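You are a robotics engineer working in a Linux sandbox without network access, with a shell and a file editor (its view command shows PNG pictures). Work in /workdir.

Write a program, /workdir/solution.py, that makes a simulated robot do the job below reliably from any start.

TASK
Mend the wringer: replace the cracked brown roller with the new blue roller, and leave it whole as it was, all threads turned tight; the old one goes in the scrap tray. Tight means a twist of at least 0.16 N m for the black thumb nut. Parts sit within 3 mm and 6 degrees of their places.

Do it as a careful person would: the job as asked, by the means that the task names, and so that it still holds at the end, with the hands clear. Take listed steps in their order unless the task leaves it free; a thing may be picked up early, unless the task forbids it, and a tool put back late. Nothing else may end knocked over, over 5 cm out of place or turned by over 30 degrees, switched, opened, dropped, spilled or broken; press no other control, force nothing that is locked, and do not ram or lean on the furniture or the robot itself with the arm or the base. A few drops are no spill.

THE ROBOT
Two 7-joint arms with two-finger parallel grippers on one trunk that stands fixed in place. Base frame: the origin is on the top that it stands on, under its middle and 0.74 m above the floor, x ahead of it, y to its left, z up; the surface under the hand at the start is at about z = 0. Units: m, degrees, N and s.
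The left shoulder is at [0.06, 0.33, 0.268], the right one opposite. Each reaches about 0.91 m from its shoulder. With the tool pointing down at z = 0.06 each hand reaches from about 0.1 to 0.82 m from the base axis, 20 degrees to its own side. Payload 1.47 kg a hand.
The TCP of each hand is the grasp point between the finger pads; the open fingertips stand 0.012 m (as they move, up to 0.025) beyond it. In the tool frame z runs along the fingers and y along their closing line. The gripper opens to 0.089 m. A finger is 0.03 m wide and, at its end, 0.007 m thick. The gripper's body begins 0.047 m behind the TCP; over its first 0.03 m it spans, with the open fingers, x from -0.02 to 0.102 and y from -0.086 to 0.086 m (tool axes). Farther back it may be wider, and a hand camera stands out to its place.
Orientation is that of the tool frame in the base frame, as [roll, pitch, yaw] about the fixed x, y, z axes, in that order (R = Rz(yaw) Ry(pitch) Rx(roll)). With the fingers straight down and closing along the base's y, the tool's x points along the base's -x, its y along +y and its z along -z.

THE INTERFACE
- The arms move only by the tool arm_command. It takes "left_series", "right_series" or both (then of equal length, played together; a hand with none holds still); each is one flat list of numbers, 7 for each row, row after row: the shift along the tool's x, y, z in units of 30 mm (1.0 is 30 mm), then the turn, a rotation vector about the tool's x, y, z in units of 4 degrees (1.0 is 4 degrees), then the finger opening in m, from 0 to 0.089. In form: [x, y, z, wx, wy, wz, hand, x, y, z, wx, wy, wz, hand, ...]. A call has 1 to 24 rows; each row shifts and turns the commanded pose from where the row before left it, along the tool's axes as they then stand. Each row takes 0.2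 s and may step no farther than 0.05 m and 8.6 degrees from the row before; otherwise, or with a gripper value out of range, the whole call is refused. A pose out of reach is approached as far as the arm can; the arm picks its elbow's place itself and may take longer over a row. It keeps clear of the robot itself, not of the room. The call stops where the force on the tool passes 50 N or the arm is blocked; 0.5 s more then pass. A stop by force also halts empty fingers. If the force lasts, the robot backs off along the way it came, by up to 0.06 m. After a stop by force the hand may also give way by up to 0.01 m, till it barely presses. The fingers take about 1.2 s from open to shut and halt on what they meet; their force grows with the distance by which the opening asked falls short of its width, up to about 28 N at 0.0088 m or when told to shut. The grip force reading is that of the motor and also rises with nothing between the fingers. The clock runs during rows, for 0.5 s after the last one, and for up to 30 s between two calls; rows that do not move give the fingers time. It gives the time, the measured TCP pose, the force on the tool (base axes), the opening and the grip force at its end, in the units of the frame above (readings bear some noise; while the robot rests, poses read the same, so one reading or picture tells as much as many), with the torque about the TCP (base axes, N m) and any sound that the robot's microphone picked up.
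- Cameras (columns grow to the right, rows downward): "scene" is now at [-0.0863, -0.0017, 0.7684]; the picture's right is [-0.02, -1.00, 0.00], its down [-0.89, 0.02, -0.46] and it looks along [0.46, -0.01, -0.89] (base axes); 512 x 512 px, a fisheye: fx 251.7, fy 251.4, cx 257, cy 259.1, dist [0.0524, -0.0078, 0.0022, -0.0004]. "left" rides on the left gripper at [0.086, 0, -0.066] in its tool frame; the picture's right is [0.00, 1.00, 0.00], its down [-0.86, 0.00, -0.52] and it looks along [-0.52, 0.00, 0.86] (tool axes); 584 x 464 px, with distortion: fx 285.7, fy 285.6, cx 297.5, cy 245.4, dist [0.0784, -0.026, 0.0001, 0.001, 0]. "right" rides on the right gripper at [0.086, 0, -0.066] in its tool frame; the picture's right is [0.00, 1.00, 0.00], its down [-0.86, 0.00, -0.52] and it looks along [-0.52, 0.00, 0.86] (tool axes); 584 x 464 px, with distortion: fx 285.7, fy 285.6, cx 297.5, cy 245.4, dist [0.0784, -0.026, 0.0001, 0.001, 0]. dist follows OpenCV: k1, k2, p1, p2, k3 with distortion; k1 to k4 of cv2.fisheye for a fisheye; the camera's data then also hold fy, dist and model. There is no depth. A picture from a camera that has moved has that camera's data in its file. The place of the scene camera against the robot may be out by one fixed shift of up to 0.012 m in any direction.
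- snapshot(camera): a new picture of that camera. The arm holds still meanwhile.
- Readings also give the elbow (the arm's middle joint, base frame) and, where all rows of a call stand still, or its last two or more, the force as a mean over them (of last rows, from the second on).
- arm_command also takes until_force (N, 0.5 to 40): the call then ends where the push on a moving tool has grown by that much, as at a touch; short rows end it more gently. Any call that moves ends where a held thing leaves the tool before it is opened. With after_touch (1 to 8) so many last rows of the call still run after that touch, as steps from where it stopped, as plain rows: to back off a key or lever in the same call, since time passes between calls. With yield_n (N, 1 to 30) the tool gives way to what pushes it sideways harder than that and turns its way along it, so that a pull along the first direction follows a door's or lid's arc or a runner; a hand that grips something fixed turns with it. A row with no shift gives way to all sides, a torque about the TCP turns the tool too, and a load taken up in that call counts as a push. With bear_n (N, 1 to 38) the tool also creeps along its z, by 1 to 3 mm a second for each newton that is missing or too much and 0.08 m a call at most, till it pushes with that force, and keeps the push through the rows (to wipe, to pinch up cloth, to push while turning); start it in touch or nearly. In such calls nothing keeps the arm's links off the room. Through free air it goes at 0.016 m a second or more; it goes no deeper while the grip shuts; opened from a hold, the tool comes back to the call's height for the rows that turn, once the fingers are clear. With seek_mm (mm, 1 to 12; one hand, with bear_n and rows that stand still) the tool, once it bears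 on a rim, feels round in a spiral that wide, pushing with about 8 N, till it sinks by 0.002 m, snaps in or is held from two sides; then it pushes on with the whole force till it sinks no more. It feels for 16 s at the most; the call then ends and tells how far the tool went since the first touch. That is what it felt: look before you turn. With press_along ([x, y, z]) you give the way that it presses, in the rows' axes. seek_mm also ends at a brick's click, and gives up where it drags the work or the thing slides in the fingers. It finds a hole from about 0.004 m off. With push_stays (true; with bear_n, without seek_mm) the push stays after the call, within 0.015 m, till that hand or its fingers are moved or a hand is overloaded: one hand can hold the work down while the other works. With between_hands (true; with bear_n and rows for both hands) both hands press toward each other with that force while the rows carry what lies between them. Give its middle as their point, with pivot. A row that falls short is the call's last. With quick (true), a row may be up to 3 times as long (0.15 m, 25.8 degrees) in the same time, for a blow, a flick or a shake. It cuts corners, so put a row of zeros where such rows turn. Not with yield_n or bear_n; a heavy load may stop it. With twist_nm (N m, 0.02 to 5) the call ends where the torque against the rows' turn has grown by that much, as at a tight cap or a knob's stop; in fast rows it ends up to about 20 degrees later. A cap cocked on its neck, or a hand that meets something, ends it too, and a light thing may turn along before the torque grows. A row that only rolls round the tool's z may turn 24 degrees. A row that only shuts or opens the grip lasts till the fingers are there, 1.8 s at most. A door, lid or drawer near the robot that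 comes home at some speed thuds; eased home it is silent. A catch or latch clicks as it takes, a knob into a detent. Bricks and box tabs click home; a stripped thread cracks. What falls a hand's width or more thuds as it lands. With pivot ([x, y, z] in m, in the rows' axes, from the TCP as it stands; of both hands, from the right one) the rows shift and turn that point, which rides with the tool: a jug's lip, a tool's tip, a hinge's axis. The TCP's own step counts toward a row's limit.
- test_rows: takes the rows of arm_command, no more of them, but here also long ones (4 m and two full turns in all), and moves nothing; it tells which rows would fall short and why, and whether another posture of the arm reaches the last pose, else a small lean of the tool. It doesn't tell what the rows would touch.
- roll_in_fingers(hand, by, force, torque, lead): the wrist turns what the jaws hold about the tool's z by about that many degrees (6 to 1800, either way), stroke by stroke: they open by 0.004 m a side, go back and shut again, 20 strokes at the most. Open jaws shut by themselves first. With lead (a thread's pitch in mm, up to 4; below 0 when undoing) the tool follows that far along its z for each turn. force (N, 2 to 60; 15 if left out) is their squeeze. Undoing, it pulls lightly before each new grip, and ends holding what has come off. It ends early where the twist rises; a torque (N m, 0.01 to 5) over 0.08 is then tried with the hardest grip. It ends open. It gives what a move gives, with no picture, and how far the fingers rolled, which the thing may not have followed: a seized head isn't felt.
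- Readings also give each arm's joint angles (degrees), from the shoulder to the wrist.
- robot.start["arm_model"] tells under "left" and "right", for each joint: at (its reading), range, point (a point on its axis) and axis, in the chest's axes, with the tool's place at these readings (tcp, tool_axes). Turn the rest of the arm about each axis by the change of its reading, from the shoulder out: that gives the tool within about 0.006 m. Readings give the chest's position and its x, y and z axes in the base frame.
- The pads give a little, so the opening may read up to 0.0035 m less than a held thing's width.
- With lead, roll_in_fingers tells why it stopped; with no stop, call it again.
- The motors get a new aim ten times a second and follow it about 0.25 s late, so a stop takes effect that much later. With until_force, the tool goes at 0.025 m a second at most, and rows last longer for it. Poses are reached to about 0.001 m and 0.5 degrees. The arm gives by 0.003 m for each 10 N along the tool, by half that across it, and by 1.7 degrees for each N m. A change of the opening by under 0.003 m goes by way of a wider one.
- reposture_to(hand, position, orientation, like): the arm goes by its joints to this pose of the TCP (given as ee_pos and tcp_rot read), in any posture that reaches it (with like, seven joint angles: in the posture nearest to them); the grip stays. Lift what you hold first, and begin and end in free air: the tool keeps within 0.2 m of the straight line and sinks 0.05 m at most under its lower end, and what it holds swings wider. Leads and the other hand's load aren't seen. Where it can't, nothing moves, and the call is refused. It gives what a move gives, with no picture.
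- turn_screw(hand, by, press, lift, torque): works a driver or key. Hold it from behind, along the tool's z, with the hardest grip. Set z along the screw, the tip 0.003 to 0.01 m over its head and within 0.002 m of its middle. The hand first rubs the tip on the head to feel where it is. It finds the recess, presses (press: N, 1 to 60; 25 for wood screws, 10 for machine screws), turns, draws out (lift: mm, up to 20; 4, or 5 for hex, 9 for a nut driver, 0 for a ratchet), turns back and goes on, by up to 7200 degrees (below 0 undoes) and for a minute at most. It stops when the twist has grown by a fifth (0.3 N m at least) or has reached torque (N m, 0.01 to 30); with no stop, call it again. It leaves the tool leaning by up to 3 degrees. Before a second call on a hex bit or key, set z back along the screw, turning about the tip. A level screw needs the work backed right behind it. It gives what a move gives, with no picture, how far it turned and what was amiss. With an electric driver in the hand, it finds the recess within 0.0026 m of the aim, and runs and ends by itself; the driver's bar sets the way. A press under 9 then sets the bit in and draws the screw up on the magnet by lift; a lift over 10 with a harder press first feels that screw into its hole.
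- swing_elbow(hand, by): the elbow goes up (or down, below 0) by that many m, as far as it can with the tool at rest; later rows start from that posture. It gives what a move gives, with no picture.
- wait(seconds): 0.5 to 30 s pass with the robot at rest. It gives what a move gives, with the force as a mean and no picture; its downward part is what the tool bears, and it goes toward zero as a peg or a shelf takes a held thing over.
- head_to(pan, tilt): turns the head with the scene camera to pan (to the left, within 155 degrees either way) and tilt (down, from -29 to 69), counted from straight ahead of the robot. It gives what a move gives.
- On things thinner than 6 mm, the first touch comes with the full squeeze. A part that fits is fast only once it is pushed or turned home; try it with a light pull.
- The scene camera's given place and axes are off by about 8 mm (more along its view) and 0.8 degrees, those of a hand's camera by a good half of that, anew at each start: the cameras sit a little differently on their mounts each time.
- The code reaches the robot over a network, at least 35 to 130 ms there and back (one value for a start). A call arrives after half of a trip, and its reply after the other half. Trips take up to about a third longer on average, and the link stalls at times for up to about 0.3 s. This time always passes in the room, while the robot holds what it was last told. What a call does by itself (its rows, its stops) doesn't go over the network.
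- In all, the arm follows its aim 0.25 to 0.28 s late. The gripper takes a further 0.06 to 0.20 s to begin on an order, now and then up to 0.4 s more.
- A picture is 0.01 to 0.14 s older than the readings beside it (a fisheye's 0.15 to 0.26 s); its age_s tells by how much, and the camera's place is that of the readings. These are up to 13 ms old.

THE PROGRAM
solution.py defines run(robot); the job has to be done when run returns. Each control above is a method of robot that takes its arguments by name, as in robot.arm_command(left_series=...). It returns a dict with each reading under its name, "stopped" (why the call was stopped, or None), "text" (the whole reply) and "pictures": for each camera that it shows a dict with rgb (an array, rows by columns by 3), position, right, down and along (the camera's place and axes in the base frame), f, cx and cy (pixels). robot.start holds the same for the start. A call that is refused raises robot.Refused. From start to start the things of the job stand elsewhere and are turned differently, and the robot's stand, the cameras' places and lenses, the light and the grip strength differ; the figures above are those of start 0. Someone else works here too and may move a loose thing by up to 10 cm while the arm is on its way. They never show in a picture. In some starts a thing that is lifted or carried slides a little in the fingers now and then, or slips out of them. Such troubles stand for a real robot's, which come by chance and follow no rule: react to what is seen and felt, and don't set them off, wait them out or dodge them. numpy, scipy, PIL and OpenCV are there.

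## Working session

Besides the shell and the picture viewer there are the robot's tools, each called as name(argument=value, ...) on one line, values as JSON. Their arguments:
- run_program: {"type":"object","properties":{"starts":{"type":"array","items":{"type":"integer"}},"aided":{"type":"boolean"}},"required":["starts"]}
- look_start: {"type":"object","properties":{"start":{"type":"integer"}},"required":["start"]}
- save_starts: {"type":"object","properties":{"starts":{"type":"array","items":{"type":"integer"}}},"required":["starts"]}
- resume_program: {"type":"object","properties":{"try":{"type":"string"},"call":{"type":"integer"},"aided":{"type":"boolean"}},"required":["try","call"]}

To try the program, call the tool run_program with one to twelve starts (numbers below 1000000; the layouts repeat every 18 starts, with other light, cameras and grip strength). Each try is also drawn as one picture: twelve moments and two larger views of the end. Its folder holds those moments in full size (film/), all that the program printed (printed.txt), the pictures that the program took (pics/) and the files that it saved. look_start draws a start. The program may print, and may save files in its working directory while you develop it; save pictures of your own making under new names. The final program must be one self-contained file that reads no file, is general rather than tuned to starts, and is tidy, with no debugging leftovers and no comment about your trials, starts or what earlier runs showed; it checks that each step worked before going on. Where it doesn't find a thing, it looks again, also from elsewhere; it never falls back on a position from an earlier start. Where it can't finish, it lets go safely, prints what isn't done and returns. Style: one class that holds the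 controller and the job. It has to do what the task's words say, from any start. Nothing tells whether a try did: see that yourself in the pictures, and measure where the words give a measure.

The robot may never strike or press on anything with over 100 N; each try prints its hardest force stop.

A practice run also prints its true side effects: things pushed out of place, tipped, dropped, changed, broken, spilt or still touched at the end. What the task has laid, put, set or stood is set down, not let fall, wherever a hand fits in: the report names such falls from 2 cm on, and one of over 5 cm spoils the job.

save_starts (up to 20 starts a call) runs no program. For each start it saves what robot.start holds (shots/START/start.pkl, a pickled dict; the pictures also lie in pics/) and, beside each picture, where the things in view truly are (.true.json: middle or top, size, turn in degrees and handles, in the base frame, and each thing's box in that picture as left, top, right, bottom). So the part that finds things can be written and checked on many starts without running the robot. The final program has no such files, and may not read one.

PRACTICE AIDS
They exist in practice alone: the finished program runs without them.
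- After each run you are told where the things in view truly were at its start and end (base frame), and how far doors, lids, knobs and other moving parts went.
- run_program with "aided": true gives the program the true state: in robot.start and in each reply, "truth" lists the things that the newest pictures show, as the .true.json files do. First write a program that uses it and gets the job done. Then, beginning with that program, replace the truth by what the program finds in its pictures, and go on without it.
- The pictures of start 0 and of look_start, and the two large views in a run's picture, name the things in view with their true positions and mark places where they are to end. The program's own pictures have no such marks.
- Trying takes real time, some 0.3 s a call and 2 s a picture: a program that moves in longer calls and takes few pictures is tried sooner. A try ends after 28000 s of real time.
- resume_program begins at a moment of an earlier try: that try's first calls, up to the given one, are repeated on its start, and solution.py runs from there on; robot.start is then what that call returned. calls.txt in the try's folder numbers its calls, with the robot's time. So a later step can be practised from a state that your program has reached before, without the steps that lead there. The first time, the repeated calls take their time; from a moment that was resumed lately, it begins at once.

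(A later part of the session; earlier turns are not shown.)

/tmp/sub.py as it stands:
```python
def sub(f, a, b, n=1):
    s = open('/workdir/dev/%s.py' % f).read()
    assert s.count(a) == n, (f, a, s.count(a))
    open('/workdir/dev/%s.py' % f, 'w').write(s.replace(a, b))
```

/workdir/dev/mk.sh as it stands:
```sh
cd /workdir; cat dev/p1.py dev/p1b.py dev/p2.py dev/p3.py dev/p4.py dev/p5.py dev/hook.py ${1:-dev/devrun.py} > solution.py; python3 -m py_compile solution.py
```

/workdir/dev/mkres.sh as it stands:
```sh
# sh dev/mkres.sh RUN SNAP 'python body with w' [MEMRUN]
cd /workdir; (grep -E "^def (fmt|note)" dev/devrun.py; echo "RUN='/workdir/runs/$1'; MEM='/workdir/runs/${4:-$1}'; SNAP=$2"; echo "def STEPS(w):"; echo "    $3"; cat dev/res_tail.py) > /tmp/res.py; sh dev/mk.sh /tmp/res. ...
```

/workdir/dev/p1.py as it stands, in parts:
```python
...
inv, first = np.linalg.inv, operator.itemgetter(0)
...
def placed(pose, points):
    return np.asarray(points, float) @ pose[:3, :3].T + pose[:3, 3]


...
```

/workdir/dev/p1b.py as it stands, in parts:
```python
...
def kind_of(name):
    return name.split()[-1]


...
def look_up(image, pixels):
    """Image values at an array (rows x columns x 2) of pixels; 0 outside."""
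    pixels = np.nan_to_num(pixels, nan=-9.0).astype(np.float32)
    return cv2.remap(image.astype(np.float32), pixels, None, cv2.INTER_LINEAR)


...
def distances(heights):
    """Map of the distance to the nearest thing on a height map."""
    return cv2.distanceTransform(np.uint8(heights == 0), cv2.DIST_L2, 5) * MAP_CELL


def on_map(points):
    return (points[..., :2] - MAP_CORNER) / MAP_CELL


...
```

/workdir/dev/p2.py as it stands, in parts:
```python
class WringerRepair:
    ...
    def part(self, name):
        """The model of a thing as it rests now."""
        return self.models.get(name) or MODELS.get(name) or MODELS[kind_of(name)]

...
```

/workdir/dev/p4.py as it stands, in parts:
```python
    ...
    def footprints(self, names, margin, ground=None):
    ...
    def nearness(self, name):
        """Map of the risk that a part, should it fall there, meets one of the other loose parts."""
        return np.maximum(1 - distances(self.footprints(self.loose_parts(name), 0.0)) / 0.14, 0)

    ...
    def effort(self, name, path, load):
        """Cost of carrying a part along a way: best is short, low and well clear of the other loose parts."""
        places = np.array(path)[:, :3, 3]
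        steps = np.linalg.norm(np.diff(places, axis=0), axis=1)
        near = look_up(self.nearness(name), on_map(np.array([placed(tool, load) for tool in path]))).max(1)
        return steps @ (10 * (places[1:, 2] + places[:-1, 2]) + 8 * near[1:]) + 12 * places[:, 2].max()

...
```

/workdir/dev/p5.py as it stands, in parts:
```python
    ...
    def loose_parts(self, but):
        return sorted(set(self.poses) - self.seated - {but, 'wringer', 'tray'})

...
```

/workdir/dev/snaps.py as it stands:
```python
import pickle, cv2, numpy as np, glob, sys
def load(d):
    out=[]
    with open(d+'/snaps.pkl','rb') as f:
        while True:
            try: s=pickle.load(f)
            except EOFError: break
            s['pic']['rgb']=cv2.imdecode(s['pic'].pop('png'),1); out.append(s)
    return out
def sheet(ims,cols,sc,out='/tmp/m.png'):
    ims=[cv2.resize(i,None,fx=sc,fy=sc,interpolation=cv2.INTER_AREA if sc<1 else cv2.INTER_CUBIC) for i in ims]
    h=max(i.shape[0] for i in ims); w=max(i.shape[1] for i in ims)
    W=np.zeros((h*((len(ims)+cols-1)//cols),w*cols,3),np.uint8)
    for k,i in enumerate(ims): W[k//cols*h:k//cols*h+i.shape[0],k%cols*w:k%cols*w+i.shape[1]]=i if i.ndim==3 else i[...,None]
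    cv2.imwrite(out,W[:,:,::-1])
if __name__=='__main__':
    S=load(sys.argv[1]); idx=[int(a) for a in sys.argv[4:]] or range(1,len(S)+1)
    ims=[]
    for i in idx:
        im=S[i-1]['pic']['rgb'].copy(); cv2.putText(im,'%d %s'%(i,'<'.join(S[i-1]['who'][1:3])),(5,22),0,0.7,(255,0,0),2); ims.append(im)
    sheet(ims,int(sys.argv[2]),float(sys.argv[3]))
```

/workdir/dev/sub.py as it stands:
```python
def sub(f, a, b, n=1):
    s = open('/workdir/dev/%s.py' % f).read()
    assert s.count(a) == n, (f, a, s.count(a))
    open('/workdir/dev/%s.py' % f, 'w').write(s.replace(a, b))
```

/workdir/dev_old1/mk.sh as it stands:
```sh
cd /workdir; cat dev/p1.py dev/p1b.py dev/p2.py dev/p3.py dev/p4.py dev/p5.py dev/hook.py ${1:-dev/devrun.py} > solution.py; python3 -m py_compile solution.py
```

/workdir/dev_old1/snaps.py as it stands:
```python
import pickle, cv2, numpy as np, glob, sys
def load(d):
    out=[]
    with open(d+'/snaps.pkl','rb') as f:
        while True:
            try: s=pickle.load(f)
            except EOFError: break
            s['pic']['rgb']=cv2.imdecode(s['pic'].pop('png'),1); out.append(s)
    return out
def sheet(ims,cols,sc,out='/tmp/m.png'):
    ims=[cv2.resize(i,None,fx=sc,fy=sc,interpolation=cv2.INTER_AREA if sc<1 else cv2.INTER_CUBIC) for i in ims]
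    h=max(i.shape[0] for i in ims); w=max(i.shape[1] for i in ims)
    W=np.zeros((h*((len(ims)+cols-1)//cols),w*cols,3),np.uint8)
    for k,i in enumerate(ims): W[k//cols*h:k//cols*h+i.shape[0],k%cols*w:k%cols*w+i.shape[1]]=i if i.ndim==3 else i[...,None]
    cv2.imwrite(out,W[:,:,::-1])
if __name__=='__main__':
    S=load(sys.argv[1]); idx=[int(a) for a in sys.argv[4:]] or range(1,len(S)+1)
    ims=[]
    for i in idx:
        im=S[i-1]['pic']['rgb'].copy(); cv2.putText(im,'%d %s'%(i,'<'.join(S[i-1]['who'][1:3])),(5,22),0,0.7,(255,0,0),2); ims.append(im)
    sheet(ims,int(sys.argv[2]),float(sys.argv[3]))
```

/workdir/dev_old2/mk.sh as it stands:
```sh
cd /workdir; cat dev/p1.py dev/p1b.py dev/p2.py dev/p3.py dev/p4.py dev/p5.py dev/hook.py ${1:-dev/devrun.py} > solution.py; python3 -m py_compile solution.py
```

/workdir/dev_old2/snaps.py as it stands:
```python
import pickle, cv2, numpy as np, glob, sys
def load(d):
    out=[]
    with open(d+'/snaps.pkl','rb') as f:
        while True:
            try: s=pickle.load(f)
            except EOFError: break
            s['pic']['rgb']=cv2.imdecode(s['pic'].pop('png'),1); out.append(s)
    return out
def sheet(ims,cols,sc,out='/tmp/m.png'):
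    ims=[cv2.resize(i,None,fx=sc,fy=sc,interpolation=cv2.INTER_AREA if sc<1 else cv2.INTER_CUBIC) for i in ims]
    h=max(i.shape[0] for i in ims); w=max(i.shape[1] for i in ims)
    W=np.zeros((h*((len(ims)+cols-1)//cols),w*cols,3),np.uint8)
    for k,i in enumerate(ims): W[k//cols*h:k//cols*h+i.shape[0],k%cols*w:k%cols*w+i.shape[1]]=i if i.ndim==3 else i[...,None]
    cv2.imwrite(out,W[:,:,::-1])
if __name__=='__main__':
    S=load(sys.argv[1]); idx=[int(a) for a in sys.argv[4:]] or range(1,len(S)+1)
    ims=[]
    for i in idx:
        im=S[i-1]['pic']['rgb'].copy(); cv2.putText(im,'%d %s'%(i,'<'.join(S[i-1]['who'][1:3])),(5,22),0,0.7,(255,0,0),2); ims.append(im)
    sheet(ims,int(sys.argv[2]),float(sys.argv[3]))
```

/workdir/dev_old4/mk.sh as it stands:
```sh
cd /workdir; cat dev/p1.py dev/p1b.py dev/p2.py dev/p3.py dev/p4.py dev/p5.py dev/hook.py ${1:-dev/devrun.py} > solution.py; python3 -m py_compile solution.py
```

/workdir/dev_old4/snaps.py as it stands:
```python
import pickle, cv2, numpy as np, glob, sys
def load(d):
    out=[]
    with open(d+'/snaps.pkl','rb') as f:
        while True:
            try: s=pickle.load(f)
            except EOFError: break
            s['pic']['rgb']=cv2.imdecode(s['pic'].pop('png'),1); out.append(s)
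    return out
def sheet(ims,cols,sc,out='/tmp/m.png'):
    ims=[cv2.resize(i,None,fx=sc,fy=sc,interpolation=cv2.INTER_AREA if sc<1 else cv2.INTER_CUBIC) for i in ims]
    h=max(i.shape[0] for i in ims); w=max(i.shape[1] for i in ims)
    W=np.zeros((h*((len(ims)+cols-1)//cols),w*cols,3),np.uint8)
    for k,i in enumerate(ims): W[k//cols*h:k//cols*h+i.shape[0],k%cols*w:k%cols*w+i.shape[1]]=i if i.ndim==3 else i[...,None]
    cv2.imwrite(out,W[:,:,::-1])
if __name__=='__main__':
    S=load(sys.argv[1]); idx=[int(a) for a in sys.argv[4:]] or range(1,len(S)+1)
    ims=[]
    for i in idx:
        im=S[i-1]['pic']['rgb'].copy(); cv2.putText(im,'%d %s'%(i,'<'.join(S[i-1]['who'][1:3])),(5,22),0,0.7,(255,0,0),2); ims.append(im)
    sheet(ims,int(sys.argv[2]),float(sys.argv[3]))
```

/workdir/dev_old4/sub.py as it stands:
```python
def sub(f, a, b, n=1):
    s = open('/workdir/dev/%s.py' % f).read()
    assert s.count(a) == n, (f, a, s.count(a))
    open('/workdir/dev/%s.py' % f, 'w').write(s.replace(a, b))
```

```bash
cd /workdir && cat > dev/anysub.py <<'E'
exec(open('/workdir/dev/sub.py').read())
def anysub(old,new):
    fs=[p for p in ('p1','p1b','p2','p3','p4','p5') if old in open('/workdir/dev/%s.py'%p).read()]
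    assert len(fs)==1,(old,fs); sub(fs[0],old,new)
E
cat > /tmp/e.py <<'E'
exec(open('/workdir/dev/anysub.py').read())
anysub('''    def nearness(self, name):
        """Map of the risk that a part, should it fall there, meets one of the other loose parts."""
        return np.maximum(1 - distances(self.footprints(self.loose_parts(name), 0.0)) / 0.14, 0)
''','''    def nearness(self, names, reach=0.13):
        """A map that falls from 1 at these things to 0 at `reach` from them."""
        return np.maximum(1 - distances(self.footprints(names, 0.0)) / reach, 0)
''')
anysub('''        """Free places on the table for a part as (cost, pose), those handiest to `home` first."""''',
'''        """Free places on the table for a part as (cost, pose), those handiest to `home` first.

        Parts are set well apart, and the places next to the bearings are kept for these."""''')
anysub('''        cramped, spots = np.maximum((0.14 if part.loose else 0.075) - room, 0) * 20 + 2.5 * self.nearness(name), []
''','''        bearings = [other for other in self.seated if kind_of(other) == 'bearing' != kind_of(name)]
        cramped = np.maximum((0.14 if part.loose else 0.075) - room, 0) * 20
        cramped += 2 * self.nearness(self.loose_parts(name)) + 3 * self.nearness(bearings, 0.23)
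        spots = []
''')
anysub('''    def effort(self, name, path, load):
        """Cost of carrying a part along a way: best is short, low and well clear of the other loose parts."""
        places = np.array(path)[:, :3, 3]
        steps = np.linalg.norm(np.diff(places, axis=0), axis=1)
        near = look_up(self.nearness(name), on_map(np.array([placed(tool, load) for tool in path]))).max(1)
''','''    def effort(self, name, path, load):
        """Cost of carrying a part along a way: best is short, low and well clear of the other loose parts."""
        places, swept = np.array(path)[:, :3, 3], np.array([placed(tool, load) for tool in path])
        steps = np.linalg.norm(np.diff(places, axis=0), axis=1)
        near = look_up(self.nearness(self.loose_parts(name)), on_map(swept)).max(1)
''')
E
python3 /tmp/e.py; time python3 dev/t47.py 027_start244 027_start253 027_start254 027_start255 027_start256 027_start263
```

```text
027_start244; far nut 0.23/0.25; near nut 0.23/0.25; bar 0.56/0.25; far b 0.16/0.18; near b 0.16/0.18; old r 0.51/0.17; new r 0.60/0.16 t38
027_start253; far nut 0.22/0.25; near nut 0.33/0.25; bar 0.54/0.25; far b 0.14/0.18; near b 0.37/0.25; old r 0.49/0.18; new r 0.26/0.25 t44
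027_start254; far nut 0.20/0.25; near nut 0.23/0.25; bar 0.51/0.25; far b 0.15/0.18; near b 0.13/0.18; old r 0.47/0.18; new r 0.35/0.16 t43
027_start255; far nut 0.22/0.25; near nut 0.22/0.25; bar 0.53/0.25; far b 0.20/0.18; near b 0.12/0.18; old r 0.36/0.26; new r 0.34/0.17 t34
027_start256; far nut 0.26/0.25; near nut 0.27/0.25; bar 0.50/0.25; far b 0.14/0.18; near b 0.13/0.18; old r 0.49/0.26; new r 0.16/0.26 t40
027_start263; far nut 0.16/0.25; near nut 0.24/0.25; bar 0.55/0.25; far b 0.18/0.18; near b 0.14/0.18; old r 0.46/0.20; new r 0.38/0.25 t41
real	2m5.461s
user	4m4.251s
sys	0m0.944s
```

View /tmp/m.png

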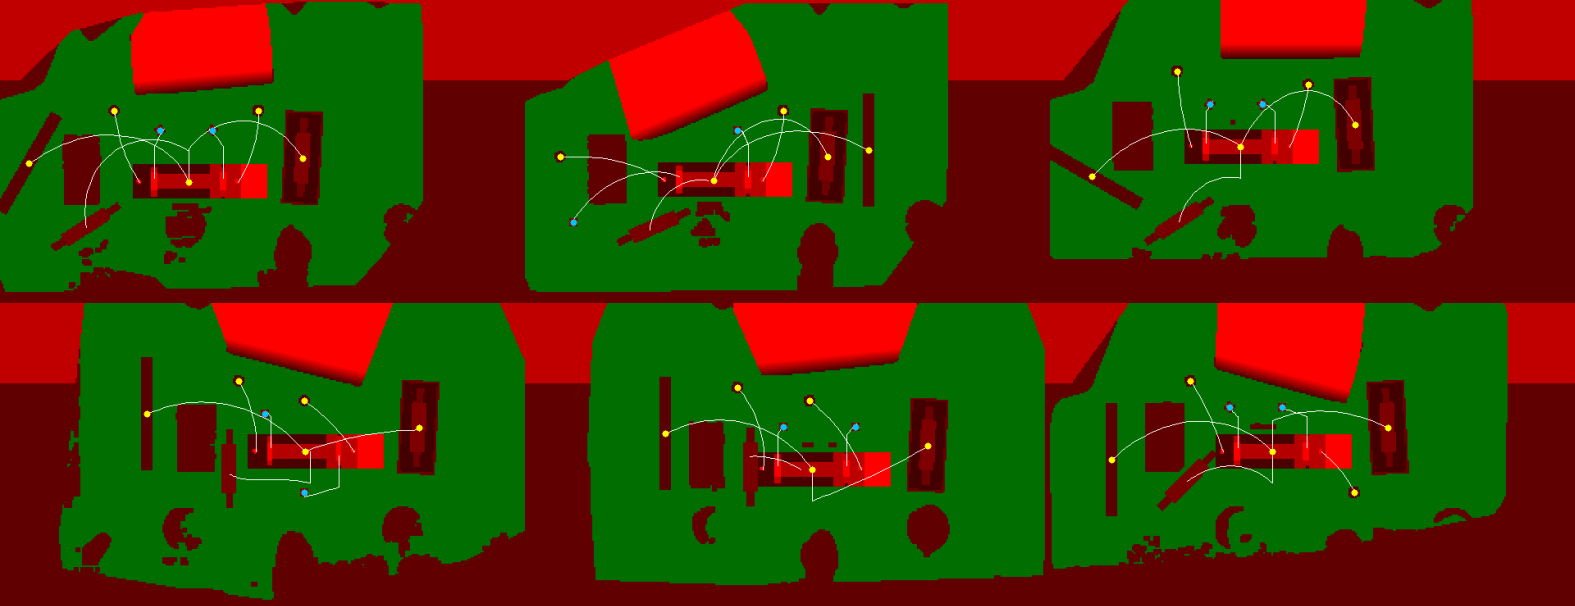

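```bash
cd /workdir && tail -3 runs/028_start310/calls.txt; grep -n "snap" runs/029_start310/log.txt | tail -22 | cut -c1-80 | head -12; N=$(python3 -c "
import sys; sys.path.insert(0,'dev')
from snaps import load
S=load('runs/029_start310'); print([s['n'] for s in S if {'far bearing','near bearing'}<=s['mem']['seated'] and 'new roller' in s['mem']['seated'] and 'bar' not in s['mem']['seated']][-1])"); echo $N; sh dev/mkres.sh 029_start310 $N "w.poses.update({'bar':shift(.452,-.03)@turn('z',-90),'near nut':shift(.371,.11),'far nut':shift(.41,-.13)}); w.held=None; w.models.pop('far nut',0); w.models.pop('near nut',0); w.locate('far spring',shift(.39,-.1)); [w.put_in(n) for n in ('far spring','bar')]; [w.screw_on(n) for n in ('near nut','far nut')]"
```

```text
983 2338.1 s arm_command
984 2339.5 s reposture_to
985 2340.3 s arm_command
719:  snap 89 left look<round_about<locate<attempt
723:  snap 90 left look<round_about<locate<attempt
726:  snap 91 left look<round_about<locate<attempt
733:  snap 92 left look<close_in<attempt<transfer
742:  snap 93 left look<sag<fit_in<deliver
797:  snap 94 left look<circle<screw_on<mend
799:  snap 95 left look<circle<screw_on<mend
801:  snap 96 left look<circle<screw_on<mend
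803:  snap 97 left look<circle<screw_on<mend
809:  snap 98 left look<round_about<locate<attempt
813:  snap 99 left look<round_about<locate<attempt
816:  snap 100 left look<round_about<locate<attempt
85
```

resume_program(try="028_start310", call=985, aided=true)

```text
start 310: the program ran to its end; ended at 3411 s after 448 calls; force stops 0; side effects: none; picture: runs/030_start310/film.png
truly, at the start (base frame, m): white geared roller middle [0.244, 0.02, 0.062], turned -90.0 degrees; blue roller middle [0.257, 0.21, 0.02], turned -179.0 degrees; pressure bar middle [0.244, 0.02, 0.176], turned -90.0 degrees; black thumb nut middle [0.245, 0.17, 0.195], turned -90.0 degrees; black thumb nut middle [0.245, -0.13, 0.195], turned -90.0 degrees; cracked brown roller middle [0.244, 0.02, 0.102], turned -90.0 degrees; wringer scrap top [0.315, -0.33, 0.004], turned -90.0 degrees; leaflet middle [0.642, -0.02, 0.133], turned -83.0 degrees
truly, at the end (base frame, m): white geared roller middle [0.244, 0.02, 0.062], turned -90.0 degrees; blue roller middle [0.245, 0.021, 0.102], turned -90.0 degrees; pressure bar middle [0.245, 0.02, 0.176], turned -90.0 degrees; black thumb nut middle [0.245, 0.17, 0.195], turned 62.0 degrees; black thumb nut middle [0.245, -0.13, 0.195], turned 40.0 degrees; cracked brown roller middle [0.315, -0.329, 0.024], turned 179.0 degrees; wringer scrap top [0.315, -0.33, 0.004], turned -90.0 degrees
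done 3411.4
```

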